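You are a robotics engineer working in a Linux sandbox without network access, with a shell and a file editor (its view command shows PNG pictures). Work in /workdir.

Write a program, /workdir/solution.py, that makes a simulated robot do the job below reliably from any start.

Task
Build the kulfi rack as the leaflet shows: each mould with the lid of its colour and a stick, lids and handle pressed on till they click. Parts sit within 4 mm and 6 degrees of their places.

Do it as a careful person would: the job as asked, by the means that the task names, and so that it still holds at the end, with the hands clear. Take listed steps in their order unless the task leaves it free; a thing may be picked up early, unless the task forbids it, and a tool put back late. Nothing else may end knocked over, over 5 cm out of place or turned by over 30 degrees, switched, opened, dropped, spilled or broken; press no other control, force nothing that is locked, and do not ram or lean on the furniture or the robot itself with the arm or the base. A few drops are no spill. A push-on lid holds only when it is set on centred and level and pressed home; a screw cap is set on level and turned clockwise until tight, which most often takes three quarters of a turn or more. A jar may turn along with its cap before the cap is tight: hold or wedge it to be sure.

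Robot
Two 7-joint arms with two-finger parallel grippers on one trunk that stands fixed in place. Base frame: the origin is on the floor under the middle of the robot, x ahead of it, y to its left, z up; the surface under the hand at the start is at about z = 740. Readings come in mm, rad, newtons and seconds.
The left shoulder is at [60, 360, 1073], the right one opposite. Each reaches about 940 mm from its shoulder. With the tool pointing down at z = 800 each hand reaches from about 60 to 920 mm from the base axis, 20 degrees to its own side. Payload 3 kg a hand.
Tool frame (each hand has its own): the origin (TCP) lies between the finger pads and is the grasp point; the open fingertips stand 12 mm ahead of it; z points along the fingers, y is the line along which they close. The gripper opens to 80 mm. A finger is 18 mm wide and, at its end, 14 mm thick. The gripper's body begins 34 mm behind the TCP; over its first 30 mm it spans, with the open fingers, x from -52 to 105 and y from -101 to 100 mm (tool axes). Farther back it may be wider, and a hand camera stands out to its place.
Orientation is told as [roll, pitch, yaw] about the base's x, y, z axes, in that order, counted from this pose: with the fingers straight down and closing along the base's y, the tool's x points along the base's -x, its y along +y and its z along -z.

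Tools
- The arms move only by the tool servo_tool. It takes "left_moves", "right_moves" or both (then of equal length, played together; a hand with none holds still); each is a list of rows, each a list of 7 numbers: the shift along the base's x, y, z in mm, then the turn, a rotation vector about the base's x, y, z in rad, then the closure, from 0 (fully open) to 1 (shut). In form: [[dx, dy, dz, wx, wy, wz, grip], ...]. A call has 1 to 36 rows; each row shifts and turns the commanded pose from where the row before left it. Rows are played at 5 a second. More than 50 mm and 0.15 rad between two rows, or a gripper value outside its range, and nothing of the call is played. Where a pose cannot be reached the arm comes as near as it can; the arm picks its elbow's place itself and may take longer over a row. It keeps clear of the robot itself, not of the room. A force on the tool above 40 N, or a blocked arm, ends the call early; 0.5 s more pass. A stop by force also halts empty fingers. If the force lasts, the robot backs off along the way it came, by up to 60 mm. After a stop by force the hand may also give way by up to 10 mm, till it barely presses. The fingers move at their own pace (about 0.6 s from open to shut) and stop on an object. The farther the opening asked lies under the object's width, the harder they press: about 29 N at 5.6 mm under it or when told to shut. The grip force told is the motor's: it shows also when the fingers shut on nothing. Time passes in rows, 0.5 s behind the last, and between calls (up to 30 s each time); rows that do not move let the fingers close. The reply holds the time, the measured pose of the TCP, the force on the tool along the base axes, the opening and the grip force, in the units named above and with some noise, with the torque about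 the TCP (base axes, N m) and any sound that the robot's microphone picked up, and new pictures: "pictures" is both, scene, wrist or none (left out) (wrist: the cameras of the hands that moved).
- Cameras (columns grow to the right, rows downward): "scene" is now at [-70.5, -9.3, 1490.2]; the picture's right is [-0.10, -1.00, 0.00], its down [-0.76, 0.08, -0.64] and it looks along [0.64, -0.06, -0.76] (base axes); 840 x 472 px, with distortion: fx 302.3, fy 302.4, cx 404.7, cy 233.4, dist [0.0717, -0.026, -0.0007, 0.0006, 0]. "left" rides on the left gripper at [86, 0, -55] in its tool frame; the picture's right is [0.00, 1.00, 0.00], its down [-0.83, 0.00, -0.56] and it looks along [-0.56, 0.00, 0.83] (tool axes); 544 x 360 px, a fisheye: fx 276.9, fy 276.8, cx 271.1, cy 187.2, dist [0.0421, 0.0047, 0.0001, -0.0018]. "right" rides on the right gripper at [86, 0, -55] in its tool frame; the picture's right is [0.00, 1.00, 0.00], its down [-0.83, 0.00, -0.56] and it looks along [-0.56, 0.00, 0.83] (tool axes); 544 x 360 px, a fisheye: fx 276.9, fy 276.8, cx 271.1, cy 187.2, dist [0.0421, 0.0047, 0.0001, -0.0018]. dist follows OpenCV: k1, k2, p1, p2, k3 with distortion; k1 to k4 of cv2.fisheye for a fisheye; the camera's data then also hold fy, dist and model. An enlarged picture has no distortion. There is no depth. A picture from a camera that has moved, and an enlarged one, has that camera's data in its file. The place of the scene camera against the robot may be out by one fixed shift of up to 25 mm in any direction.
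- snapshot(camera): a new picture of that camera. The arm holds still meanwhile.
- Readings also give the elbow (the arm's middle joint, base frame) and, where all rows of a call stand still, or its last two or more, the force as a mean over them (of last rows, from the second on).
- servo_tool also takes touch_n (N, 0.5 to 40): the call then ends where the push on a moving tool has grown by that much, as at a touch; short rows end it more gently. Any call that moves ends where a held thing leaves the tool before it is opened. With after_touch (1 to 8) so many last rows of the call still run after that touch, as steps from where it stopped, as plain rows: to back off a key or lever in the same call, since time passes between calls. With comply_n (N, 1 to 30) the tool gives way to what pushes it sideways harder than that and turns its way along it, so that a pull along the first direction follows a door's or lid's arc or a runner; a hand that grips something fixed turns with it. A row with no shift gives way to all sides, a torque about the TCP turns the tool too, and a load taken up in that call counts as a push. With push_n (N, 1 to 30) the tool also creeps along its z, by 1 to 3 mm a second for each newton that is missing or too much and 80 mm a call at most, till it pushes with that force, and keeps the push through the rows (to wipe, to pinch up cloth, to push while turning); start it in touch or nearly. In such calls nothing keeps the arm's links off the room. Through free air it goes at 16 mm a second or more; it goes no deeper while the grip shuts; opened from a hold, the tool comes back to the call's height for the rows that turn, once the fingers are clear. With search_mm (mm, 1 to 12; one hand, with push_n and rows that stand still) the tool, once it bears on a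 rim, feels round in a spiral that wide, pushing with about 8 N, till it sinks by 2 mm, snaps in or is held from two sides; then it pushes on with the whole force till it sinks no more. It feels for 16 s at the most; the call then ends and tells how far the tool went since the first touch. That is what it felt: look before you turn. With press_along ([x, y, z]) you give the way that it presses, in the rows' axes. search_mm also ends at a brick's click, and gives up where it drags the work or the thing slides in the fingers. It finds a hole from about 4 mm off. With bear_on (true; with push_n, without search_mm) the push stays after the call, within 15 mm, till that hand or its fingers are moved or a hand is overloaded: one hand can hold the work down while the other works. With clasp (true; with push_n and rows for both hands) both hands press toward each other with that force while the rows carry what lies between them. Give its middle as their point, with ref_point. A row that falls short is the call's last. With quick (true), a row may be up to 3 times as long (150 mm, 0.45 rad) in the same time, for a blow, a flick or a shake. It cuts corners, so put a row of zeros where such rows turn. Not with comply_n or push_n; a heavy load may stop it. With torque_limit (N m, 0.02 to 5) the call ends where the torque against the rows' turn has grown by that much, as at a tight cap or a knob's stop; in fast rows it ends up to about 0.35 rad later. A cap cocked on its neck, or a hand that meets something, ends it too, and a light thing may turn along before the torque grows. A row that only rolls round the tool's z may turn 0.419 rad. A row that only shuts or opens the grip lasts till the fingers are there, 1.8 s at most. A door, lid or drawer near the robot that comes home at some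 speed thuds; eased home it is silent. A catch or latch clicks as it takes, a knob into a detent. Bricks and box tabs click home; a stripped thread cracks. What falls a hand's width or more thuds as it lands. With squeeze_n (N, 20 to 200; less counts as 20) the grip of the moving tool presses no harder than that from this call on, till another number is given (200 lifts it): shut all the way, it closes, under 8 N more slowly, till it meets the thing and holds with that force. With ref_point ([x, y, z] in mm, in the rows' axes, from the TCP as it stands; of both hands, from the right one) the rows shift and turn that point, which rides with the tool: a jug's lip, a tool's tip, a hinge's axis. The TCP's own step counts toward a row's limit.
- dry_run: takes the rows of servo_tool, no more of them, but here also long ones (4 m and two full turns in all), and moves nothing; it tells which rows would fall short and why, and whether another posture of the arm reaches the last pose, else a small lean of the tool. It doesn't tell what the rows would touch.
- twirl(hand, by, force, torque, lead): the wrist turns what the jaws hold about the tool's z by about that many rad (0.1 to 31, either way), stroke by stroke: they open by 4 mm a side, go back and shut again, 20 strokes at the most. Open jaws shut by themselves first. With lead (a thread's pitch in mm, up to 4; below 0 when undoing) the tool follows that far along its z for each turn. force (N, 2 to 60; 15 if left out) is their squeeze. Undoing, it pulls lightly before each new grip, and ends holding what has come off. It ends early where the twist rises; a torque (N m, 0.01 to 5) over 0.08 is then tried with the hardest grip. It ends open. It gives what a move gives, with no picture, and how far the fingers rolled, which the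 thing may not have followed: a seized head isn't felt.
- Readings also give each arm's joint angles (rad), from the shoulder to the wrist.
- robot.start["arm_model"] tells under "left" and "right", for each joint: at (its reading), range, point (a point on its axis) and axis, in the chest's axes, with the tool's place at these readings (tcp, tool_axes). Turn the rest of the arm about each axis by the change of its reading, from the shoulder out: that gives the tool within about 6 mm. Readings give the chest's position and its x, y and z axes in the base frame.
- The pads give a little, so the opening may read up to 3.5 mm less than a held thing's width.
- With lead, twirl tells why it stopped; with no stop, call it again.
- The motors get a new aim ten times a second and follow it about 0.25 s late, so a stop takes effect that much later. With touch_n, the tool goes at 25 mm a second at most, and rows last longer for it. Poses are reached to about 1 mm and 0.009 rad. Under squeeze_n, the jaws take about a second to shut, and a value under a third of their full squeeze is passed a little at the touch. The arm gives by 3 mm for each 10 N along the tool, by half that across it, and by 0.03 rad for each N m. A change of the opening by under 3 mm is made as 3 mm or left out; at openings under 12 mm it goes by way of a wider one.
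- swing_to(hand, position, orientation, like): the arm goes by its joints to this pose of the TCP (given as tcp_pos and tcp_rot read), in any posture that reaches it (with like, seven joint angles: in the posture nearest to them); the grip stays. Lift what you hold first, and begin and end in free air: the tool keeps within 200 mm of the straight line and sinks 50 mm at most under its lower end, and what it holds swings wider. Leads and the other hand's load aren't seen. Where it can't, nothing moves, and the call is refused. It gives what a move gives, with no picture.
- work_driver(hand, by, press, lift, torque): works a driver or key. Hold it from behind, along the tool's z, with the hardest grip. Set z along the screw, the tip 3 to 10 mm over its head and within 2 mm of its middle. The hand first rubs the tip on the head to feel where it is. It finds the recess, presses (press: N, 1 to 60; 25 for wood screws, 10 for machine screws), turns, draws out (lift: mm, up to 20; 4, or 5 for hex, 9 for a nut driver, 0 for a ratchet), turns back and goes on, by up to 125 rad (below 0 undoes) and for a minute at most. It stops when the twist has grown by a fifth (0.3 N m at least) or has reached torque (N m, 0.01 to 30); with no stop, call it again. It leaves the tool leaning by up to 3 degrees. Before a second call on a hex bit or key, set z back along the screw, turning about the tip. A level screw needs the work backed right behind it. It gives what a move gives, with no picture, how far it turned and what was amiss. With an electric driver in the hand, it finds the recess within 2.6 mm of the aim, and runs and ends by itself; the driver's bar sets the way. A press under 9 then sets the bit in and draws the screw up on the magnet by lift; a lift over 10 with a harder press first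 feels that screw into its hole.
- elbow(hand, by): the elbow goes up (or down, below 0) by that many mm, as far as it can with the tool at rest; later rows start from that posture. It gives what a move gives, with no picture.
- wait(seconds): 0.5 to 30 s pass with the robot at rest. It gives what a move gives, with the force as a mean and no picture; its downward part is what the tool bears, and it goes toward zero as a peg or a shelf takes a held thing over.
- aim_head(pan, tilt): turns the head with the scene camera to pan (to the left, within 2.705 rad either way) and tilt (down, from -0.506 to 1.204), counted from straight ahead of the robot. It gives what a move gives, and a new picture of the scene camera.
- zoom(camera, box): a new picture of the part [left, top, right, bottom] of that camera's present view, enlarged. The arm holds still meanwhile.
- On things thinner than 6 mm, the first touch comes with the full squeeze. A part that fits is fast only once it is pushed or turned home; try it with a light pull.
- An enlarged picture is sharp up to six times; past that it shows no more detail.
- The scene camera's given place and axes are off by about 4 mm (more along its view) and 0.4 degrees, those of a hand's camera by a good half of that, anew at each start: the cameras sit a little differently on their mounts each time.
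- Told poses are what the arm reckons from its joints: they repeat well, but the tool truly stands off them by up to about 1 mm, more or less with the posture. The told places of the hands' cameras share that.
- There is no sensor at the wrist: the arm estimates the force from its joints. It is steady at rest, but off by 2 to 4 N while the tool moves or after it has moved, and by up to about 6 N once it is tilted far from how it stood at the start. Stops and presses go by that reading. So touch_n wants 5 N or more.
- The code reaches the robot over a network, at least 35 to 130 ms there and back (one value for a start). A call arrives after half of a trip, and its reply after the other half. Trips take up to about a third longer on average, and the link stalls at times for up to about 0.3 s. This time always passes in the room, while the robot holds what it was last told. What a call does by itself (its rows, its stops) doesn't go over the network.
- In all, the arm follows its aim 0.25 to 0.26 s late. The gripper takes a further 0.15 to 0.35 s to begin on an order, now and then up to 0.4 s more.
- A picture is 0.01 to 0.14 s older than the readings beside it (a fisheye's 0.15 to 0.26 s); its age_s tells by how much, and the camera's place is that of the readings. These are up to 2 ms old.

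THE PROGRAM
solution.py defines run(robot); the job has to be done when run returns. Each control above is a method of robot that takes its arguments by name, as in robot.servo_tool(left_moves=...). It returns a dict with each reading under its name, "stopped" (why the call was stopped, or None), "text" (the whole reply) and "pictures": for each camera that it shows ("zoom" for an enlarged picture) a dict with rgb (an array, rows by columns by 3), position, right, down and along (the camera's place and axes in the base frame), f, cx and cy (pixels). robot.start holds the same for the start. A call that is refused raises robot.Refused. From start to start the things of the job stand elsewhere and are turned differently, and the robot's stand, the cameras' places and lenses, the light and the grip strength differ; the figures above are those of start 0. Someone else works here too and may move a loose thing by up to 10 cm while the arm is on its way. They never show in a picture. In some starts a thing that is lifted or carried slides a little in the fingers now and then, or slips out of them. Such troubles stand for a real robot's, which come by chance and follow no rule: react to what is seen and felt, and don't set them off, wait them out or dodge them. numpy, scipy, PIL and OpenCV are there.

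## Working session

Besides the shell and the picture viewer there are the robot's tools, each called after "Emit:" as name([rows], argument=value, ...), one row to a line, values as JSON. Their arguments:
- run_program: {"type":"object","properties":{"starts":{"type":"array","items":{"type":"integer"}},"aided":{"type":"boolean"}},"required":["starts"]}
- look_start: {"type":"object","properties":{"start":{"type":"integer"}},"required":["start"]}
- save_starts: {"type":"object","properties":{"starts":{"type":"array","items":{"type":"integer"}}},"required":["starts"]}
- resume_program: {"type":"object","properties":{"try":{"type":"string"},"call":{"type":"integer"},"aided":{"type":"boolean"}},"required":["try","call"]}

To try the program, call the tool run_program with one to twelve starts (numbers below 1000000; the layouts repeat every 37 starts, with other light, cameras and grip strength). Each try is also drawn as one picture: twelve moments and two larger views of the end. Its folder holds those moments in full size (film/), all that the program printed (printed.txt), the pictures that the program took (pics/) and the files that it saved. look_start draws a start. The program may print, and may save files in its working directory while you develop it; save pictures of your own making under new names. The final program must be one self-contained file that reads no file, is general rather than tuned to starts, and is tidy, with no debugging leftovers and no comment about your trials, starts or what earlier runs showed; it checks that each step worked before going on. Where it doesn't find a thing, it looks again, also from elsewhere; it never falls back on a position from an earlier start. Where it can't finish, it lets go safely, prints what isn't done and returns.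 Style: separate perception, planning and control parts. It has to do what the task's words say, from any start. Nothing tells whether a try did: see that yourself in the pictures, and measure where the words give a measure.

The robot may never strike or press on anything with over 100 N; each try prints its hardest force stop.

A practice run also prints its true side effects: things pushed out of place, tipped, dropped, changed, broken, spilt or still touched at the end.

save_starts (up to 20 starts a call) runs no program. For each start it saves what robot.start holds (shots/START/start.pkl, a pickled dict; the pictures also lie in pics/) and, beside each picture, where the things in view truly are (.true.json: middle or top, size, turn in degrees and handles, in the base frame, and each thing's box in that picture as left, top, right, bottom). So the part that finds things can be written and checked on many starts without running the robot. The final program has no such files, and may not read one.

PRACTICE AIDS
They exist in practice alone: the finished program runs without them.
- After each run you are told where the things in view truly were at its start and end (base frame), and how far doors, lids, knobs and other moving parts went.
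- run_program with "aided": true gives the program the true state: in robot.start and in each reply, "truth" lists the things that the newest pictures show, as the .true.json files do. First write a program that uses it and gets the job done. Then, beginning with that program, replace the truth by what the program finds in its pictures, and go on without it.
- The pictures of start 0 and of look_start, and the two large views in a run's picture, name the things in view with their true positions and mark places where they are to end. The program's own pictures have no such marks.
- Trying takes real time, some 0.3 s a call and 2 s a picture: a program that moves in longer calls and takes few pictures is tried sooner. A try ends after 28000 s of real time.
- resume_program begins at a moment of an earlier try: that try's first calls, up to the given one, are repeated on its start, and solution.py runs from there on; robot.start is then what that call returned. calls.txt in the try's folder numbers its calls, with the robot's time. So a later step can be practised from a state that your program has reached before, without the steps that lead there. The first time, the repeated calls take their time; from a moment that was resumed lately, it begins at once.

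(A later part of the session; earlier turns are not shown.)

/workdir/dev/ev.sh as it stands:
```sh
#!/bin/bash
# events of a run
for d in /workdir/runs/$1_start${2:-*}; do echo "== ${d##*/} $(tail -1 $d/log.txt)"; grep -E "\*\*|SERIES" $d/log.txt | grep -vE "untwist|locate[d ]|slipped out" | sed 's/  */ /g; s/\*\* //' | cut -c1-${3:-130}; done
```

Emit:
run_program(starts=[109,111,114,115,116,117,118,119,120,121,122,123], aided=true)

```text
start 109: the program ran to its end; ended at 1111 s after 549 calls; force stops 0; side effects: none; picture: runs/033_start109/film.png
truly, at the start (base frame, mm): kulfi rack base middle [530.0, 345.0, 753.0], turned -74.0 degrees; rack post middle [543.0, 109.0, 782.0], turned -86.0 degrees; rack post middle [549.0, 37.0, 782.0], turned -86.0 degrees; holed deck middle [363.0, 337.0, 762.0], turned -92.0 degrees; orange kulfi mould middle [483.0, 560.0, 782.0], turned 168.0 degrees; bamboo stick middle [582.0, 130.0, 810.0], turned -86.0 degrees; green kulfi mould middle [434.0, 640.0, 782.0], turned 175.0 degrees; bamboo stick middle [585.0, 94.0, 810.0], turned -86.0 degrees; pink kulfi mould middle [591.0, 584.0, 782.0], turned -35.0 degrees; bamboo stick middle [587.0, 58.0, 810.0], turned -86.0 degrees; purple kulfi mould middle [365.0, 577.0, 782.0], turned -119.0 degrees; bamboo stick middle [590.0, 22.0, 810.0], turned -86.0 degrees; orange mould lid middle [761.0, 73.0, 749.0], turned 65.0 degrees; green mould lid middle [341.0, 92.0, 749.0], turned -178.0 degrees; pink mould lid middle [454.0, 64.0, 749.0], turned -176.0 degrees; purple mould lid middle [424.0, 150.0, 749.0], turned -109.0 degrees
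truly, at the end (base frame, mm): kulfi rack base middle [530.0, 345.0, 753.0], turned -74.0 degrees; rack post middle [563.0, 227.0, 784.0], turned 179.0 degrees; holed deck middle [529.0, 345.0, 800.0], turned -74.0 degrees; orange kulfi mould middle [507.0, 423.0, 792.0], turned 166.0 degrees; bamboo stick middle [507.0, 424.0, 817.0], turned 50.0 degrees; green kulfi mould middle [522.0, 371.0, 792.0], turned 150.0 degrees; bamboo stick middle [523.0, 371.0, 817.0], turned -80.0 degrees; pink kulfi mould middle [537.0, 320.0, 792.0], turned -49.0 degrees; bamboo stick middle [537.0, 319.0, 817.0], turned -75.0 degrees; purple kulfi mould middle [552.0, 267.0, 792.0], turned -94.0 degrees; bamboo stick middle [552.0, 267.0, 817.0], turned -80.0 degrees; orange mould lid middle [507.0, 423.0, 837.0], turned 71.0 degrees; green mould lid middle [522.0, 371.0, 837.0], turned -177.0 degrees; pink mould lid middle [537.0, 320.0, 837.0], turned -169.0 degrees; purple mould lid middle [552.0, 267.0, 837.0], turned -106.0 degrees; bow handle middle [530.0, 345.0, 859.0], turned -74.0 degrees
  922 ** handle: the fingers have no room at the handle
  976 ** handle: the handle does not go in
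 1002 ** handle: the handle does not go in
 1027 ** handle: the handle does not go in
 1027 ** handle: the handle is not in
 1111 ** The rack is built.

start 111: the program ran to its end; ended at 783 s after 422 calls; force stops 0; side effects: none; picture: runs/033_start111/film.png
truly, at the start (base frame, mm): kulfi rack base middle [643.0, -99.0, 753.0], turned -135.0 degrees; rack post middle [553.0, -315.0, 782.0], turned -142.0 degrees; rack post middle [497.0, -360.0, 782.0], turned -142.0 degrees; holed deck middle [517.0, 25.0, 762.0], turned -135.0 degrees; orange kulfi mould middle [815.0, 12.0, 782.0], turned 180.0 degrees; bamboo stick middle [592.0, -336.0, 810.0], turned -142.0 degrees; green kulfi mould middle [726.0, 112.0, 782.0], turned -127.0 degrees; bamboo stick middle [564.0, -358.0, 810.0], turned -142.0 degrees; pink kulfi mould middle [823.0, 127.0, 782.0], turned -154.0 degrees; bamboo stick middle [536.0, -380.0, 810.0], turned -142.0 degrees; purple kulfi mould middle [753.0, 233.0, 782.0], turned 120.0 degrees; bamboo stick middle [507.0, -403.0, 810.0], turned -142.0 degrees; orange mould lid middle [361.0, -203.0, 749.0], turned -171.0 degrees; green mould lid middle [385.0, -112.0, 749.0], turned -136.0 degrees; pink mould lid middle [447.0, -296.0, 749.0], turned 147.0 degrees; purple mould lid middle [484.0, -215.0, 749.0], turned -67.0 degrees
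truly, at the end (base frame, mm): kulfi rack base middle [643.0, -99.0, 753.0], turned -135.0 degrees; rack post middle [557.0, -186.0, 784.0], turned -112.0 degrees; rack post middle [730.0, -13.0, 784.0], turned -59.0 degrees; holed deck middle [643.0, -100.0, 800.0], turned 45.0 degrees; orange kulfi mould middle [701.0, -41.0, 792.0], turned -159.0 degrees; bamboo stick middle [662.0, -81.0, 817.0], turned -135.0 degrees; green kulfi mould middle [662.0, -81.0, 792.0], turned 179.0 degrees; bamboo stick middle [701.0, -42.0, 817.0], turned -135.0 degrees; pink kulfi mould middle [624.0, -119.0, 792.0], turned -125.0 degrees; bamboo stick middle [624.0, -120.0, 818.0], turned -137.0 degrees; purple kulfi mould middle [587.0, -157.0, 792.0], turned 81.0 degrees; bamboo stick middle [587.0, -157.0, 817.0], turned -143.0 degrees; orange mould lid middle [701.0, -41.0, 837.0], turned -176.0 degrees; green mould lid middle [662.0, -81.0, 837.0], turned -138.0 degrees; pink mould lid middle [624.0, -119.0, 837.0], turned 147.0 degrees; purple mould lid middle [587.0, -157.0, 837.0], turned -39.0 degrees
  153 ** untwist right [-117.2  -18.8  125.8  158.1    6.6   -3.7   41.9]
  423 ** untwist right [-64.9 -30.4 106.7 157.4  58.8  36.2 -40.8]
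  595 ** locate stick [699.3 -41.4 817.5]
  634 ** located stick True [699.6 -41.5 817.4] lean 0
  782 ** The rack is built.

start 114: the program ran to its end; ended at 802 s after 418 calls; force stops 0; side effects: none; picture: runs/033_start114/film.png
truly, at the start (base frame, mm): kulfi rack base middle [640.0, -87.0, 753.0], turned -129.0 degrees; rack post middle [471.0, -239.0, 782.0], turned -104.0 degrees; rack post middle [454.0, -309.0, 782.0], turned -104.0 degrees; holed deck middle [535.0, 9.0, 762.0], turned -135.0 degrees; orange kulfi mould middle [705.0, 120.0, 782.0], turned -86.0 degrees; bamboo stick middle [514.0, -231.0, 810.0], turned -104.0 degrees; green kulfi mould middle [783.0, 153.0, 782.0], turned -23.0 degrees; bamboo stick middle [506.0, -266.0, 810.0], turned -104.0 degrees; pink kulfi mould middle [813.0, 69.0, 782.0], turned 132.0 degrees; bamboo stick middle [497.0, -301.0, 810.0], turned -104.0 degrees; purple kulfi mould middle [675.0, 187.0, 782.0], turned 128.0 degrees; bamboo stick middle [488.0, -336.0, 810.0], turned -104.0 degrees; orange mould lid middle [302.0, -194.0, 749.0], turned -6.0 degrees; green mould lid middle [382.0, -221.0, 749.0], turned -45.0 degrees; pink mould lid middle [548.0, -390.0, 749.0], turned 71.0 degrees; purple mould lid middle [402.0, -132.0, 749.0], turned 16.0 degrees
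truly, at the end (base frame, mm): kulfi rack base middle [640.0, -87.0, 753.0], turned -129.0 degrees; rack post middle [717.0, 7.0, 784.0], turned 27.0 degrees; rack post middle [562.0, -182.0, 784.0], turned 87.0 degrees; holed deck middle [639.0, -88.0, 800.0], turned 51.0 degrees; orange kulfi mould middle [691.0, -25.0, 792.0], turned -59.0 degrees; bamboo stick middle [691.0, -25.0, 817.0], turned -108.0 degrees; green kulfi mould middle [657.0, -68.0, 792.0], turned 24.0 degrees; bamboo stick middle [621.0, -109.0, 817.0], turned -105.0 degrees; pink kulfi mould middle [621.0, -109.0, 792.0], turned -145.0 degrees; bamboo stick middle [657.0, -68.0, 817.0], turned -105.0 degrees; purple kulfi mould middle [588.0, -152.0, 792.0], turned 96.0 degrees; bamboo stick middle [588.0, -152.0, 817.0], turned -101.0 degrees; orange mould lid middle [691.0, -25.0, 837.0], turned -2.0 degrees; green mould lid middle [657.0, -68.0, 837.0], turned -43.0 degrees; pink mould lid middle [621.0, -109.0, 837.0], turned 34.0 degrees; purple mould lid middle [588.0, -152.0, 837.0], turned 15.0 degrees
  162 ** untwist right [-100.3  -17.3  118.1  156.6  -32.3    1.2   81.6]
  256 ** untwist right [ 143.2  -43.8 -124.   116.4  -28.7   58.4 -127. ]
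  319 ** untwist right [-132.7   43.6  149.8   97.6  -23.3  119.8   12.2]
  641 ** locate stick [690.8 -25.3 817.5]
  663 ** located stick True [691.3 -24.8 817.6] lean 0
  802 ** The rack is built.

start 115: the program ran to its end; ended at 811 s after 433 calls; force stops 0; side effects: none; picture: runs/033_start115/film.png
truly, at the start (base frame, mm): kulfi rack base middle [692.0, -148.0, 753.0], turned -129.0 degrees; rack post middle [517.0, -279.0, 782.0], turned -129.0 degrees; rack post middle [471.0, -335.0, 782.0], turned -129.0 degrees; holed deck middle [557.0, -46.0, 762.0], turned -123.0 degrees; orange kulfi mould middle [717.0, 85.0, 782.0], turned 68.0 degrees; bamboo stick middle [559.0, -291.0, 810.0], turned -129.0 degrees; green kulfi mould middle [740.0, 238.0, 782.0], turned -166.0 degrees; bamboo stick middle [536.0, -319.0, 810.0], turned -129.0 degrees; pink kulfi mould middle [801.0, 192.0, 782.0], turned -15.0 degrees; bamboo stick middle [513.0, -347.0, 810.0], turned -129.0 degrees; purple kulfi mould middle [890.0, 79.0, 782.0], turned -150.0 degrees; bamboo stick middle [491.0, -374.0, 810.0], turned -129.0 degrees; orange mould lid middle [747.0, -359.0, 749.0], turned -79.0 degrees; green mould lid middle [595.0, -424.0, 749.0], turned 162.0 degrees; pink mould lid middle [374.0, -311.0, 749.0], turned -49.0 degrees; purple mould lid middle [446.0, -196.0, 749.0], turned 52.0 degrees
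truly, at the end (base frame, mm): kulfi rack base middle [692.0, -147.0, 753.0], turned -129.0 degrees; rack post middle [769.0, -53.0, 784.0], turned -30.0 degrees; rack post middle [615.0, -242.0, 784.0], turned 81.0 degrees; holed deck middle [692.0, -147.0, 800.0], turned 51.0 degrees; orange kulfi mould middle [743.0, -84.0, 792.0], turned 71.0 degrees; bamboo stick middle [708.0, -126.0, 817.0], turned -129.0 degrees; green kulfi mould middle [708.0, -126.0, 792.0], turned -153.0 degrees; bamboo stick middle [743.0, -84.0, 817.0], turned -129.0 degrees; pink kulfi mould middle [674.0, -168.0, 792.0], turned -11.0 degrees; bamboo stick middle [642.0, -210.0, 817.0], turned -135.0 degrees; purple kulfi mould middle [642.0, -210.0, 792.0], turned -133.0 degrees; bamboo stick middle [674.0, -168.0, 817.0], turned -136.0 degrees; orange mould lid middle [743.0, -84.0, 837.0], turned -76.0 degrees; green mould lid middle [708.0, -126.0, 837.0], turned 179.0 degrees; pink mould lid middle [674.0, -168.0, 837.0], turned -38.0 degrees; purple mould lid middle [642.0, -210.0, 837.0], turned 57.0 degrees
  234 ** untwist right [ 127.6  -74.  -104.1  104.3  -56.9   80.5 -113.1]
  627 ** locate stick [742.4 -83.8 817.5]
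  666 ** located stick True [742.3 -84.1 817.5] lean 0
  810 ** The rack is built.

start 116: the program ran to its end; ended at 798 s after 416 calls; force stops 0; side effects: none; picture: runs/033_start116/film.png
truly, at the start (base frame, mm): kulfi rack base middle [590.0, 39.0, 753.0], turned -101.0 degrees; rack post middle [610.0, -167.0, 782.0], turned -90.0 degrees; rack post middle [610.0, -239.0, 782.0], turned -90.0 degrees; holed deck middle [420.0, 25.0, 762.0], turned -100.0 degrees; orange kulfi mould middle [545.0, 275.0, 782.0], turned -52.0 degrees; bamboo stick middle [650.0, -149.0, 810.0], turned -90.0 degrees; green kulfi mould middle [651.0, 323.0, 782.0], turned 30.0 degrees; bamboo stick middle [650.0, -185.0, 810.0], turned -90.0 degrees; pink kulfi mould middle [444.0, 277.0, 782.0], turned 163.0 degrees; bamboo stick middle [650.0, -221.0, 810.0], turned -90.0 degrees; purple kulfi mould middle [568.0, 365.0, 782.0], turned 117.0 degrees; bamboo stick middle [650.0, -257.0, 810.0], turned -90.0 degrees; orange mould lid middle [403.0, -259.0, 749.0], turned -142.0 degrees; green mould lid middle [425.0, -186.0, 749.0], turned -95.0 degrees; pink mould lid middle [509.0, -259.0, 749.0], turned 146.0 degrees; purple mould lid middle [534.0, -182.0, 749.0], turned 18.0 degrees
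truly, at the end (base frame, mm): kulfi rack base middle [590.0, 39.0, 753.0], turned -101.0 degrees; rack post middle [567.0, -81.0, 784.0], turned 24.0 degrees; rack post middle [612.0, 159.0, 784.0], turned -34.0 degrees; holed deck middle [589.0, 38.0, 800.0], turned 79.0 degrees; orange kulfi mould middle [605.0, 117.0, 792.0], turned -46.0 degrees; bamboo stick middle [574.0, -42.0, 817.0], turned -83.0 degrees; green kulfi mould middle [595.0, 64.0, 792.0], turned 19.0 degrees; bamboo stick middle [585.0, 11.0, 817.0], turned -87.0 degrees; pink kulfi mould middle [584.0, 11.0, 792.0], turned 163.0 degrees; bamboo stick middle [595.0, 64.0, 817.0], turned -80.0 degrees; purple kulfi mould middle [573.0, -42.0, 792.0], turned 101.0 degrees; bamboo stick middle [605.0, 117.0, 817.0], turned -84.0 degrees; orange mould lid middle [605.0, 117.0, 837.0], turned -118.0 degrees; green mould lid middle [595.0, 64.0, 837.0], turned -97.0 degrees; pink mould lid middle [584.0, 11.0, 837.0], turned 147.0 degrees; purple mould lid middle [573.0, -42.0, 837.0], turned 42.0 degrees
  231 ** untwist right [-132.    43.6  149.6   97.3  -23.6  120.1   12.1]
  262 ** deck: the deck slipped out of the fingers
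  262 ** locate deck [421.3  25.8 887.6]
  282 ** located deck True [419.1  26.6 764.9] lean 0
  798 ** The rack is built.

start 117: the program ran to its end; ended at 804 s after 413 calls; force stops 0; side effects: none; picture: runs/033_start117/film.png
truly, at the start (base frame, mm): kulfi rack base middle [612.0, -49.0, 753.0], turned -131.0 degrees; rack post middle [477.0, -225.0, 782.0], turned -129.0 degrees; rack post middle [432.0, -280.0, 782.0], turned -129.0 degrees; holed deck middle [505.0, 57.0, 762.0], turned -131.0 degrees; orange kulfi mould middle [616.0, -179.0, 782.0], turned -55.0 degrees; bamboo stick middle [520.0, -236.0, 810.0], turned -129.0 degrees; green kulfi mould middle [924.0, 88.0, 782.0], turned 15.0 degrees; bamboo stick middle [497.0, -264.0, 810.0], turned -129.0 degrees; pink kulfi mould middle [765.0, 213.0, 782.0], turned 75.0 degrees; bamboo stick middle [474.0, -292.0, 810.0], turned -129.0 degrees; purple kulfi mould middle [684.0, 161.0, 782.0], turned 9.0 degrees; bamboo stick middle [451.0, -320.0, 810.0], turned -129.0 degrees; orange mould lid middle [319.0, -183.0, 749.0], turned 79.0 degrees; green mould lid middle [355.0, -105.0, 749.0], turned -67.0 degrees; pink mould lid middle [439.0, -157.0, 749.0], turned 26.0 degrees; purple mould lid middle [590.0, -350.0, 749.0], turned -60.0 degrees
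truly, at the end (base frame, mm): kulfi rack base middle [612.0, -49.0, 753.0], turned -131.0 degrees; rack post middle [692.0, 44.0, 784.0], turned 11.0 degrees; rack post middle [532.0, -142.0, 784.0], turned -100.0 degrees; holed deck middle [612.0, -49.0, 800.0], turned 49.0 degrees; orange kulfi mould middle [665.0, 11.0, 792.0], turned -37.0 degrees; bamboo stick middle [593.0, -69.0, 817.0], turned -129.0 degrees; green kulfi mould middle [630.0, -30.0, 792.0], turned 103.0 degrees; bamboo stick middle [630.0, -30.0, 817.0], turned -124.0 degrees; pink kulfi mould middle [593.0, -69.0, 792.0], turned 48.0 degrees; bamboo stick middle [666.0, 11.0, 817.0], turned -123.0 degrees; purple kulfi mould middle [559.0, -111.0, 792.0], turned 7.0 degrees; bamboo stick middle [559.0, -110.0, 817.0], turned -124.0 degrees; orange mould lid middle [665.0, 11.0, 837.0], turned 84.0 degrees; green mould lid middle [630.0, -30.0, 837.0], turned -66.0 degrees; pink mould lid middle [593.0, -69.0, 837.0], turned 30.0 degrees; purple mould lid middle [559.0, -111.0, 837.0], turned -59.0 degrees
  166 ** untwist right [-74.5 -42.7 111.2 148.2  50.6  24.2  48.7]
  623 ** locate stick [664.6  10.4 817.5]
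  647 ** located stick True [665.1  10.1 817.5] lean 0
  804 ** The rack is built.

start 118: the program ran to its end; ended at 827 s after 426 calls; force stops 0; side effects: none; picture: runs/033_start118/film.png
truly, at the start (base frame, mm): kulfi rack base middle [654.0, -75.0, 753.0], turned -140.0 degrees; rack post middle [615.0, -314.0, 782.0], turned -128.0 degrees; rack post middle [570.0, -371.0, 782.0], turned -128.0 degrees; holed deck middle [540.0, 3.0, 762.0], turned -135.0 degrees; orange kulfi mould middle [658.0, 170.0, 782.0], turned 38.0 degrees; bamboo stick middle [658.0, -325.0, 810.0], turned -128.0 degrees; green kulfi mould middle [802.0, 170.0, 782.0], turned -34.0 degrees; bamboo stick middle [635.0, -353.0, 810.0], turned -128.0 degrees; pink kulfi mould middle [749.0, 124.0, 782.0], turned -70.0 degrees; bamboo stick middle [613.0, -381.0, 810.0], turned -128.0 degrees; purple kulfi mould middle [799.0, 45.0, 782.0], turned -46.0 degrees; bamboo stick middle [591.0, -410.0, 810.0], turned -128.0 degrees; orange mould lid middle [334.0, -208.0, 749.0], turned -162.0 degrees; green mould lid middle [384.0, -122.0, 749.0], turned 56.0 degrees; pink mould lid middle [495.0, -299.0, 749.0], turned -16.0 degrees; purple mould lid middle [481.0, -195.0, 749.0], turned -130.0 degrees
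truly, at the end (base frame, mm): kulfi rack base middle [654.0, -75.0, 753.0], turned -140.0 degrees; rack post middle [559.0, -153.0, 784.0], turned -13.0 degrees; rack post middle [748.0, 2.0, 784.0], turned -20.0 degrees; holed deck middle [654.0, -75.0, 800.0], turned 39.0 degrees; orange kulfi mould middle [716.0, -24.0, 792.0], turned 4.0 degrees; bamboo stick middle [633.0, -94.0, 817.0], turned -127.0 degrees; green kulfi mould middle [675.0, -59.0, 792.0], turned -58.0 degrees; bamboo stick middle [674.0, -59.0, 817.0], turned -126.0 degrees; pink kulfi mould middle [633.0, -93.0, 792.0], turned 12.0 degrees; bamboo stick middle [717.0, -24.0, 817.0], turned -128.0 degrees; purple kulfi mould middle [591.0, -127.0, 792.0], turned 28.0 degrees; bamboo stick middle [591.0, -127.0, 817.0], turned -125.0 degrees; orange mould lid middle [716.0, -24.0, 837.0], turned -171.0 degrees; green mould lid middle [675.0, -59.0, 837.0], turned 58.0 degrees; pink mould lid middle [633.0, -93.0, 837.0], turned -10.0 degrees; purple mould lid middle [591.0, -127.0, 837.0], turned -128.0 degrees
  232 ** untwist right [  -3.9   40.2   14.1  102.7 -145.6  -33.1   80.7]
  291 ** untwist right [-134.3   43.   150.1   97.6  -22.7  119.3   11.8]
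  469 ** untwist right [-133.1   43.3  149.9   97.5  -23.4  119.8   11.7]
  661 ** locate stick [716.2 -25.1 817.5]
  682 ** located stick True [716.7 -25.3 817.6] lean 0
  827 ** The rack is built.

start 119: the program ran to its end; ended at 800 s after 408 calls; force stops 0; side effects: none; picture: runs/033_start119/film.png
truly, at the start (base frame, mm): kulfi rack base middle [650.0, -83.0, 753.0], turned -132.0 degrees; rack post middle [525.0, -267.0, 782.0], turned -135.0 degrees; rack post middle [474.0, -318.0, 782.0], turned -135.0 degrees; holed deck middle [560.0, 27.0, 762.0], turned -134.0 degrees; orange kulfi mould middle [712.0, 148.0, 782.0], turned -174.0 degrees; bamboo stick middle [566.0, -282.0, 810.0], turned -135.0 degrees; green kulfi mould middle [765.0, 60.0, 782.0], turned -44.0 degrees; bamboo stick middle [541.0, -308.0, 810.0], turned -135.0 degrees; pink kulfi mould middle [810.0, 196.0, 782.0], turned -61.0 degrees; bamboo stick middle [515.0, -333.0, 810.0], turned -135.0 degrees; purple kulfi mould middle [864.0, 107.0, 782.0], turned -69.0 degrees; bamboo stick middle [490.0, -359.0, 810.0], turned -135.0 degrees; orange mould lid middle [391.0, -282.0, 749.0], turned -105.0 degrees; green mould lid middle [350.0, -164.0, 749.0], turned -33.0 degrees; pink mould lid middle [586.0, -436.0, 749.0], turned -73.0 degrees; purple mould lid middle [452.0, -175.0, 749.0], turned 175.0 degrees
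truly, at the end (base frame, mm): kulfi rack base middle [650.0, -83.0, 753.0], turned -132.0 degrees; rack post middle [732.0, 7.0, 784.0], turned 24.0 degrees; rack post middle [567.0, -173.0, 784.0], turned -131.0 degrees; holed deck middle [649.0, -84.0, 800.0], turned 47.0 degrees; orange kulfi mould middle [705.0, -24.0, 792.0], turned 176.0 degrees; bamboo stick middle [668.0, -64.0, 817.0], turned -126.0 degrees; green kulfi mould middle [668.0, -64.0, 792.0], turned 32.0 degrees; bamboo stick middle [705.0, -25.0, 817.0], turned -125.0 degrees; pink kulfi mould middle [630.0, -103.0, 792.0], turned 17.0 degrees; bamboo stick middle [594.0, -144.0, 817.0], turned -132.0 degrees; purple kulfi mould middle [594.0, -143.0, 792.0], turned 0.0 degrees; bamboo stick middle [630.0, -102.0, 817.0], turned -132.0 degrees; orange mould lid middle [705.0, -24.0, 837.0], turned -103.0 degrees; green mould lid middle [668.0, -64.0, 837.0], turned -37.0 degrees; pink mould lid middle [630.0, -103.0, 837.0], turned -99.0 degrees; purple mould lid middle [594.0, -143.0, 837.0], turned 172.0 degrees
  303 ** untwist right [-134.6   43.   150.2   97.7  -22.4  119.    11.3]
  800 ** The rack is built.

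start 120: the program ran to its end; ended at 856 s after 421 calls; force stops 0; side effects: none; picture: runs/033_start120/film.png
truly, at the start (base frame, mm): kulfi rack base middle [667.0, 35.0, 753.0], turned -135.0 degrees; rack post middle [546.0, -143.0, 782.0], turned -122.0 degrees; rack post middle [508.0, -204.0, 782.0], turned -122.0 degrees; holed deck middle [571.0, 134.0, 762.0], turned -136.0 degrees; orange kulfi mould middle [775.0, 216.0, 782.0], turned 131.0 degrees; bamboo stick middle [590.0, -149.0, 810.0], turned -122.0 degrees; green kulfi mould middle [769.0, 357.0, 782.0], turned 39.0 degrees; bamboo stick middle [571.0, -179.0, 810.0], turned -122.0 degrees; pink kulfi mould middle [883.0, 245.0, 782.0], turned -102.0 degrees; bamboo stick middle [552.0, -210.0, 810.0], turned -122.0 degrees; purple kulfi mould middle [684.0, -77.0, 782.0], turned -30.0 degrees; bamboo stick middle [533.0, -241.0, 810.0], turned -122.0 degrees; orange mould lid middle [354.0, -83.0, 749.0], turned -164.0 degrees; green mould lid middle [500.0, -64.0, 749.0], turned -55.0 degrees; pink mould lid middle [433.0, -110.0, 749.0], turned 149.0 degrees; purple mould lid middle [682.0, -273.0, 749.0], turned 82.0 degrees
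truly, at the end (base frame, mm): kulfi rack base middle [667.0, 35.0, 753.0], turned -135.0 degrees; rack post middle [754.0, 121.0, 784.0], turned 135.0 degrees; rack post middle [581.0, -51.0, 784.0], turned 30.0 degrees; holed deck middle [667.0, 34.0, 800.0], turned 45.0 degrees; orange kulfi mould middle [726.0, 92.0, 792.0], turned 163.0 degrees; bamboo stick middle [726.0, 91.0, 817.0], turned -126.0 degrees; green kulfi mould middle [687.0, 54.0, 792.0], turned 17.0 degrees; bamboo stick middle [611.0, -23.0, 817.0], turned -115.0 degrees; pink kulfi mould middle [648.0, 14.0, 792.0], turned -11.0 degrees; bamboo stick middle [648.0, 14.0, 817.0], turned -114.0 degrees; purple kulfi mould middle [611.0, -23.0, 792.0], turned -9.0 degrees; bamboo stick middle [687.0, 53.0, 817.0], turned -122.0 degrees; orange mould lid middle [726.0, 92.0, 837.0], turned -174.0 degrees; green mould lid middle [687.0, 54.0, 837.0], turned -47.0 degrees; pink mould lid middle [648.0, 14.0, 837.0], turned 148.0 degrees; purple mould lid middle [611.0, -23.0, 837.0], turned 73.0 degrees
  182 ** left post: the post can't be set there as it is held
  268 ** untwist left [-96.8 -27.3 123.5 134.7  77.3  27.3 -82. ]
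  533 ** untwist right [-96.1 -34.9 134.  129.8  59.7  30.8 -69.2]
  856 ** The rack is built.

start 121: the program ran to its end; ended at 815 s after 429 calls; force stops 0; side effects: none; picture: runs/033_start121/film.png
truly, at the start (base frame, mm): kulfi rack base middle [635.0, -169.0, 753.0], turned -127.0 degrees; rack post middle [568.0, -382.0, 782.0], turned -129.0 degrees; rack post middle [522.0, -438.0, 782.0], turned -129.0 degrees; holed deck middle [523.0, 4.0, 762.0], turned -131.0 degrees; orange kulfi mould middle [775.0, 33.0, 782.0], turned 176.0 degrees; bamboo stick middle [610.0, -394.0, 810.0], turned -129.0 degrees; green kulfi mould middle [699.0, 151.0, 782.0], turned -85.0 degrees; bamboo stick middle [587.0, -422.0, 810.0], turned -129.0 degrees; pink kulfi mould middle [800.0, 132.0, 782.0], turned 131.0 degrees; bamboo stick middle [564.0, -449.0, 810.0], turned -129.0 degrees; purple kulfi mould middle [830.0, -17.0, 782.0], turned -3.0 degrees; bamboo stick middle [542.0, -477.0, 810.0], turned -129.0 degrees; orange mould lid middle [302.0, -273.0, 749.0], turned -135.0 degrees; green mould lid middle [329.0, -175.0, 749.0], turned 10.0 degrees; pink mould lid middle [435.0, -312.0, 749.0], turned -142.0 degrees; purple mould lid middle [436.0, -170.0, 749.0], turned -41.0 degrees
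truly, at the end (base frame, mm): kulfi rack base middle [635.0, -169.0, 753.0], turned -127.0 degrees; rack post middle [709.0, -72.0, 784.0], turned -29.0 degrees; rack post middle [562.0, -266.0, 784.0], turned -104.0 degrees; holed deck middle [635.0, -169.0, 800.0], turned -127.0 degrees; orange kulfi mould middle [684.0, -106.0, 792.0], turned 179.0 degrees; bamboo stick middle [685.0, -106.0, 817.0], turned -129.0 degrees; green kulfi mould middle [651.0, -148.0, 792.0], turned -68.0 degrees; bamboo stick middle [618.0, -192.0, 817.0], turned -128.0 degrees; pink kulfi mould middle [619.0, -192.0, 792.0], turned 68.0 degrees; bamboo stick middle [651.0, -149.0, 817.0], turned -128.0 degrees; purple kulfi mould middle [585.0, -233.0, 792.0], turned 17.0 degrees; bamboo stick middle [586.0, -233.0, 817.0], turned -124.0 degrees; orange mould lid middle [684.0, -106.0, 837.0], turned -80.0 degrees; green mould lid middle [651.0, -148.0, 837.0], turned 8.0 degrees; pink mould lid middle [619.0, -192.0, 837.0], turned -132.0 degrees; purple mould lid middle [585.0, -233.0, 837.0], turned -31.0 degrees
  180 ** untwist right [-124.2  -28.8  126.1  145.9  -16.9   -0.5   72.9]
  567 ** purple lid: the purple lid slipped out of the fingers
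  568 ** locate purple lid [ 434.4 -171.1  796.8]
  574 ** untwist right [-94.9  33.7 115.6 149.  -38.5  54.  -49.7]
  597 ** located purple lid True [ 430.9 -169.7  749.6] lean 0
  814 ** The rack is built.

start 122: the program ran to its end; ended at 945 s after 490 calls; force stops 0; side effects: none; picture: runs/033_start122/film.png
truly, at the start (base frame, mm): kulfi rack base middle [737.0, 23.0, 753.0], turned -125.0 degrees; rack post middle [598.0, -122.0, 782.0], turned -136.0 degrees; rack post middle [546.0, -172.0, 782.0], turned -136.0 degrees; holed deck middle [623.0, 159.0, 762.0], turned -139.0 degrees; orange kulfi mould middle [813.0, 261.0, 782.0], turned -46.0 degrees; bamboo stick middle [639.0, -139.0, 810.0], turned -136.0 degrees; green kulfi mould middle [907.0, 127.0, 782.0], turned -8.0 degrees; bamboo stick middle [613.0, -163.0, 810.0], turned -136.0 degrees; pink kulfi mould middle [957.0, 218.0, 782.0], turned -131.0 degrees; bamboo stick middle [587.0, -188.0, 810.0], turned -136.0 degrees; purple kulfi mould middle [884.0, 289.0, 782.0], turned 74.0 degrees; bamboo stick middle [561.0, -213.0, 810.0], turned -136.0 degrees; orange mould lid middle [413.0, -60.0, 749.0], turned 42.0 degrees; green mould lid middle [452.0, 4.0, 749.0], turned -22.0 degrees; pink mould lid middle [513.0, -38.0, 749.0], turned 129.0 degrees; purple mould lid middle [660.0, -248.0, 749.0], turned 93.0 degrees
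truly, at the end (base frame, mm): kulfi rack base middle [737.0, 23.0, 753.0], turned -125.0 degrees; rack post middle [667.0, -76.0, 784.0], turned -133.0 degrees; rack post middle [808.0, 123.0, 784.0], turned -176.0 degrees; holed deck middle [738.0, 23.0, 800.0], turned -125.0 degrees; orange kulfi mould middle [785.0, 88.0, 792.0], turned -27.0 degrees; bamboo stick middle [785.0, 88.0, 817.0], turned -134.0 degrees; green kulfi mould middle [754.0, 45.0, 792.0], turned 62.0 degrees; bamboo stick middle [692.0, -43.0, 817.0], turned -136.0 degrees; pink kulfi mould middle [722.0, 1.0, 792.0], turned -110.0 degrees; bamboo stick middle [754.0, 45.0, 817.0], turned -136.0 degrees; purple kulfi mould middle [692.0, -44.0, 792.0], turned 90.0 degrees; bamboo stick middle [722.0, 1.0, 817.0], turned -140.0 degrees; orange mould lid middle [785.0, 88.0, 837.0], turned 11.0 degrees; green mould lid middle [754.0, 45.0, 837.0], turned -65.0 degrees; pink mould lid middle [722.0, 1.0, 837.0], turned 127.0 degrees; purple mould lid middle [692.0, -44.0, 837.0], turned 56.0 degrees
  369 ** located pink mould True [957.  217.6 782.8] lean 0
  572 ** untwist left [-129.8   44.8  149.3   97.5  -24.8  120.4   13.9]
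  746 ** locate stick [753.6  45.3 817.5]
  803 ** located stick True [754.   45.1 818. ] lean 0
  818 ** untwist right [115.  -46.4 -98.9 132.6 -60.8  50.2  12.5]
  945 ** The rack is built.

start 123: the program ran to its end; ended at 794 s after 404 calls; force stops 0; side effects: none; picture: runs/033_start123/film.png
truly, at the start (base frame, mm): kulfi rack base middle [690.0, -72.0, 753.0], turned -130.0 degrees; rack post middle [531.0, -234.0, 782.0], turned -136.0 degrees; rack post middle [480.0, -284.0, 782.0], turned -136.0 degrees; holed deck middle [565.0, 52.0, 762.0], turned -141.0 degrees; orange kulfi mould middle [702.0, 183.0, 782.0], turned -79.0 degrees; bamboo stick middle [572.0, -250.0, 810.0], turned -136.0 degrees; green kulfi mould middle [814.0, 91.0, 782.0], turned 173.0 degrees; bamboo stick middle [546.0, -275.0, 810.0], turned -136.0 degrees; pink kulfi mould middle [886.0, 144.0, 782.0], turned 104.0 degrees; bamboo stick middle [520.0, -300.0, 810.0], turned -136.0 degrees; purple kulfi mould middle [816.0, 207.0, 782.0], turned -149.0 degrees; bamboo stick middle [494.0, -325.0, 810.0], turned -136.0 degrees; orange mould lid middle [363.0, -179.0, 749.0], turned -30.0 degrees; green mould lid middle [501.0, -163.0, 749.0], turned 75.0 degrees; pink mould lid middle [420.0, -243.0, 749.0], turned -129.0 degrees; purple mould lid middle [624.0, -313.0, 749.0], turned 31.0 degrees
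truly, at the end (base frame, mm): kulfi rack base middle [690.0, -72.0, 753.0], turned -130.0 degrees; rack post middle [611.0, -166.0, 784.0], turned -129.0 degrees; rack post middle [768.0, 21.0, 784.0], turned -26.0 degrees; holed deck middle [690.0, -72.0, 800.0], turned 50.0 degrees; orange kulfi mould middle [743.0, -10.0, 792.0], turned -35.0 degrees; bamboo stick middle [707.0, -51.0, 817.0], turned -136.0 degrees; green kulfi mould middle [707.0, -51.0, 792.0], turned -173.0 degrees; bamboo stick middle [637.0, -135.0, 817.0], turned -132.0 degrees; pink kulfi mould middle [672.0, -94.0, 792.0], turned 125.0 degrees; bamboo stick middle [744.0, -10.0, 817.0], turned -145.0 degrees; purple kulfi mould middle [637.0, -135.0, 792.0], turned -160.0 degrees; bamboo stick middle [673.0, -94.0, 817.0], turned -130.0 degrees; orange mould lid middle [743.0, -10.0, 837.0], turned -131.0 degrees; green mould lid middle [707.0, -51.0, 837.0], turned 6.0 degrees; pink mould lid middle [672.0, -94.0, 837.0], turned -111.0 degrees; purple mould lid middle [637.0, -135.0, 837.0], turned 36.0 degrees
  160 ** untwist right [-90.6 -28.6 117.3 159.3  16.8  -3.4  53.7]
  794 ** The rack is built.
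```

```bash
cd /workdir/dev; ./ev.sh 033; grep -E "sees_in_place stick" ../runs/033_start*/log.txt | sed 's/.*033_//; s/  */ /g' | cut -c1-150
```

```text
== 033_start109  1111 real 1601 s
 283 deck: the deck does not go in
 287 deck: the deck does not show between the fingers
 291 deck: the deck does not show between the fingers
 291 deck: the deck is not in
 624 SERIES [c37 at [773.1 94.2 749.6] way [-5. -8.7 0. ] len 60 lean 15 -> [731.1 21.5 749.6]]
 624 STEP RAKE orange lid [761.1 73.5 749.6] l+0:0
 646 SERIES [c37 at [773.1 94.2 749.6] way [-5. -8.7 0. ] len 60 lean 15 -> [731.1 21.5 749.6]]
 922 handle: the fingers have no room at the handle
 976 handle: the handle does not go in
 1002 handle: the handle does not go in
 1027 handle: the handle does not go in
 1027 handle: the handle is not in
 1111 The rack is built.
== 033_start111   782 real 1138 s
 782 The rack is built.
== 033_start114   802 real 1150 s
 802 The rack is built.
== 033_start115   810 real 1195 s
 810 The rack is built.
== 033_start116   798 real 1186 s
 798 The rack is built.
== 033_start117   804 real 1166 s
 804 The rack is built.
== 033_start118   827 real 1201 s
 827 The rack is built.
== 033_start119   800 real 1144 s
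 800 The rack is built.
== 033_start120   856 real 1208 s
 182 left post: the post can't be set there as it is held
 856 The rack is built.
== 033_start121   814 real 1184 s
 814 The rack is built.
== 033_start122   945 real 1308 s
 352 pink mould: the fingers met something on the way to the pink mould
 945 The rack is built.
== 033_start123   794 real 1127 s
 794 The rack is built.
start109/log.txt: 725 fit188 sees_in_place stick q0.70 d [0.4 1.9 0.7] lean 0.7 dyaw 0.0 ERR [0.4 1.5 1.2] tilt 0
start109/log.txt: 812 fit198 sees_in_place stick q0.79 d [0. 0.3 0.2] lean 0.1 dyaw 0.0 ERR [-0.1 -0.2 0.7] tilt 0
start109/log.txt: 846 fit203 sees_in_place stick q0.80 d [0.6 0.1 0.2] lean 0.0 dyaw -0.0 ERR [-0.6 0.6 0.7] tilt 0
start109/log.txt: 879 fit208 sees_in_place stick q0.81 d [ 0.5 -0.2 0.3] lean 0.2 dyaw -0.0 ERR [-0.6 0.3 0.8] tilt 0
start109/log.txt: 913 fit213 sees_in_place stick q0.77 d [-0.1 -0.6 0.3] lean 0.1 dyaw -0.0 ERR [-0.4 0.2 0.8] tilt 0
start111/log.txt: 595 fit143 sees_in_place stick q0.12 d [-3.2 2.7 -0. ] lean 0.9 dyaw 0.0 ERR [-4.9 3.3 0.5] tilt 0
start111/log.txt: 672 fit191 sees_in_place stick q0.75 d [ 0. -0.7 0.2] lean 0.1 dyaw 0.0 ERR [-1.2 -0.4 0.7] tilt 0
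start111/log.txt: 705 fit196 sees_in_place stick q0.72 d [0.1 0.4 0.3] lean 0.4 dyaw -0.0 ERR [-1.1 0.5 -0.2] tilt 1
start111/log.txt: 741 fit201 sees_in_place stick q0.76 d [-0.4 0.3 0.2] lean 0.1 dyaw -0.0 ERR [-1. -0.1 0.7] tilt 0
start114/log.txt: 641 fit161 sees_in_place stick q0.35 d [-9.2 -0.7 -0.7] lean 2.4 dyaw 0.0 ERR [-9.5 -1. -0.2] tilt 0
start114/log.txt: 699 fit188 sees_in_place stick q0.73 d [0.2 0.6 0.3] lean 0.2 dyaw -0.0 ERR [-0.4 0.6 0.8] tilt 0
start114/log.txt: 731 fit193 sees_in_place stick q0.70 d [-0.1 -0.2 0.1] lean 0.1 dyaw -0.0 ERR [-0.2 0.6 0.6] tilt 0
start114/log.txt: 762 fit198 sees_in_place stick q0.78 d [-0.1 0.2 0.2] lean 0.1 dyaw -0.0 ERR [-0.4 0.9 0.7] tilt 0
start115/log.txt: 627 fit166 sees_in_place stick q0.36 d [-7.3 -2.6 -1.1] lean 1.9 dyaw 0.0 ERR [-7.9 -2.5 -0.6] tilt 0
start115/log.txt: 701 fit211 sees_in_place stick q0.76 d [0.4 0.3 0.3] lean 0.1 dyaw -0.0 ERR [-0.9 0.4 0.8] tilt 0
start115/log.txt: 735 fit216 sees_in_place stick q0.80 d [ 0.6 -0. 0.3] lean 0.1 dyaw 0.0 ERR [-0.5 -0.4 0.8] tilt 0
start115/log.txt: 769 fit221 sees_in_place stick q0.80 d [-0.5 0.6 0.2] lean 0.1 dyaw 0.0 ERR [-0.6 0.6 0.7] tilt 0
start116/log.txt: 642 fit169 sees_in_place stick q0.72 d [0.4 0.1 0.2] lean 0.1 dyaw 0.0 ERR [-1.2 0.2 0.7] tilt 0
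start116/log.txt: 679 fit174 sees_in_place stick q0.75 d [0.5 0.1 0.2] lean 0.1 dyaw -0.0 ERR [-1.1 -0.2 0.7] tilt 0
start116/log.txt: 712 fit179 sees_in_place stick q0.73 d [0.8 0.2 0.2] lean 0.1 dyaw 0.0 ERR [-1.4 -0. 0.7] tilt 0
start116/log.txt: 744 fit184 sees_in_place stick q0.80 d [0.4 0.1 0.2] lean 0.1 dyaw -0.0 ERR [-1.3 0.3 0.7] tilt 0
start117/log.txt: 623 fit149 sees_in_place stick q0.06 d [-0. -0. -0.] lean 0.0 dyaw -0.0 ERR [-1.5 -0.6 0.5] tilt 0
start117/log.txt: 682 fit177 sees_in_place stick q0.74 d [ 0.7 -0.1 0.3] lean 0.1 dyaw -0.0 ERR [-0.6 -1.3 0.8] tilt 0
start117/log.txt: 714 fit182 sees_in_place stick q0.74 d [-0.2 0.2 0.2] lean 0.0 dyaw -0.0 ERR [-0.2 -0.7 0.7] tilt 0
start117/log.txt: 746 fit187 sees_in_place stick q0.73 d [-0.2 0.7 0.3] lean 0.2 dyaw -0.0 ERR [-1.3 -1.3 0.8] tilt 0
start118/log.txt: 661 fit153 sees_in_place stick q0.28 d [-8.8 0.4 -0.8] lean 2.4 dyaw 0.0 ERR [-9.6 0.3 -0.3] tilt 0
start118/log.txt: 719 fit181 sees_in_place stick q0.73 d [-0.3 0.4 0.2] lean 0.1 dyaw -0.0 ERR [ 0.6 -0.4 0.7] tilt 0
start118/log.txt: 752 fit186 sees_in_place stick q0.73 d [0.4 0.1 0.3] lean 0.1 dyaw -0.0 ERR [ 0.6 -0.3 0.8] tilt 0
start118/log.txt: 785 fit191 sees_in_place stick q0.76 d [0. 0.4 0.2] lean 0.1 dyaw -0.0 ERR [ 0.2 -0.3 0.7] tilt 0
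start119/log.txt: 646 fit162 sees_in_place stick q0.68 d [ 0.9 -0.2 0.2] lean 0.1 dyaw 0.0 ERR [0.3 1.2 0.7] tilt 0
start119/log.txt: 678 fit167 sees_in_place stick q0.75 d [0.4 0.2 0.3] lean 0.1 dyaw 0.0 ERR [0.1 0.4 0.8] tilt 0
start119/log.txt: 712 fit172 sees_in_place stick q0.74 d [0.4 0.3 0.3] lean 0.2 dyaw 0.0 ERR [-0.2 0.4 0.8] tilt 0
start119/log.txt: 744 fit177 sees_in_place stick q0.75 d [0.6 0.2 0.3] lean 0.2 dyaw 0.0 ERR [0. 1.6 0.8] tilt 0
start120/log.txt: 690 fit162 sees_in_place stick q0.75 d [ 0.4 -0.3 0.2] lean 0.1 dyaw 0.0 ERR [1.4 0.8 0.7] tilt 0
start120/log.txt: 735 fit167 sees_in_place stick q0.80 d [-0.5 0. 0.1] lean 0.1 dyaw 0.0 ERR [ 0. -1.1 0.6] tilt 0
start120/log.txt: 769 fit172 sees_in_place stick q0.79 d [ 0.2 -0. 0.2] lean 0.1 dyaw 0.0 ERR [-0.2 -1.8 0.7] tilt 0
start120/log.txt: 800 fit177 sees_in_place stick q0.78 d [ 0.6 -0. 0.2] lean 0.1 dyaw -0.0 ERR [-0.7 -2. 0.7] tilt 0
start121/log.txt: 668 fit167 sees_in_place stick q0.73 d [ 0.5 -0.1 0.3] lean 0.3 dyaw -0.0 ERR [-0.7 -1. 0.8] tilt 0
start121/log.txt: 704 fit172 sees_in_place stick q0.73 d [0.7 0.2 0.3] lean 0.2 dyaw -0.0 ERR [-0.2 -0.2 0.8] tilt 0
start121/log.txt: 736 fit177 sees_in_place stick q0.73 d [0. 0.5 0.2] lean 0.1 dyaw -0.0 ERR [-0.9 -0.2 0.7] tilt 0
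start121/log.txt: 771 fit182 sees_in_place stick q0.75 d [0.3 0.4 0.3] lean 0.1 dyaw -0.0 ERR [-0.4 -0.6 0.8] tilt 0
start122/log.txt: 700 fit178 sees_in_place stick q0.76 d [-0.3 -0.5 0.2] lean 0.1 dyaw -0.0 ERR [-0.3 -0.4 0.7] tilt 0
start122/log.txt: 746 fit183 sees_in_place stick q0.34 d [-2.7 3.6 -0.1] lean 0.7 dyaw -0.0 ERR [-3.1 3.8 0.4] tilt 0
start122/log.txt: 859 fit235 sees_in_place stick q0.76 d [0.6 0. 0.4] lean 0.1 dyaw -0.0 ERR [-0.2 0.7 0.9] tilt 0
start122/log.txt: 889 fit240 sees_in_place stick q0.78 d [0. 0.3 0.2] lean 0.1 dyaw -0.0 ERR [-0.5 -0. 0.7] tilt 0
start123/log.txt: 630 fit154 sees_in_place stick q0.67 d [0.6 0.3 0.3] lean 0.2 dyaw -0.0 ERR [-0.3 0.6 -0.2] tilt 0
start123/log.txt: 666 fit159 sees_in_place stick q0.75 d [0.3 0.4 0.2] lean 0.1 dyaw 0.0 ERR [0. 0.6 0.7] tilt 0
start123/log.txt: 704 fit164 sees_in_place stick q0.76 d [0.3 0.3 0.3] lean 0.2 dyaw -0.0 ERR [-0.5 -0.1 0.8] tilt 0
start123/log.txt: 736 fit169 sees_in_place stick q0.75 d [0.5 0.3 0.3] lean 0.3 dyaw -0.0 ERR [-0.1 0.6 0.8] tilt 0
```

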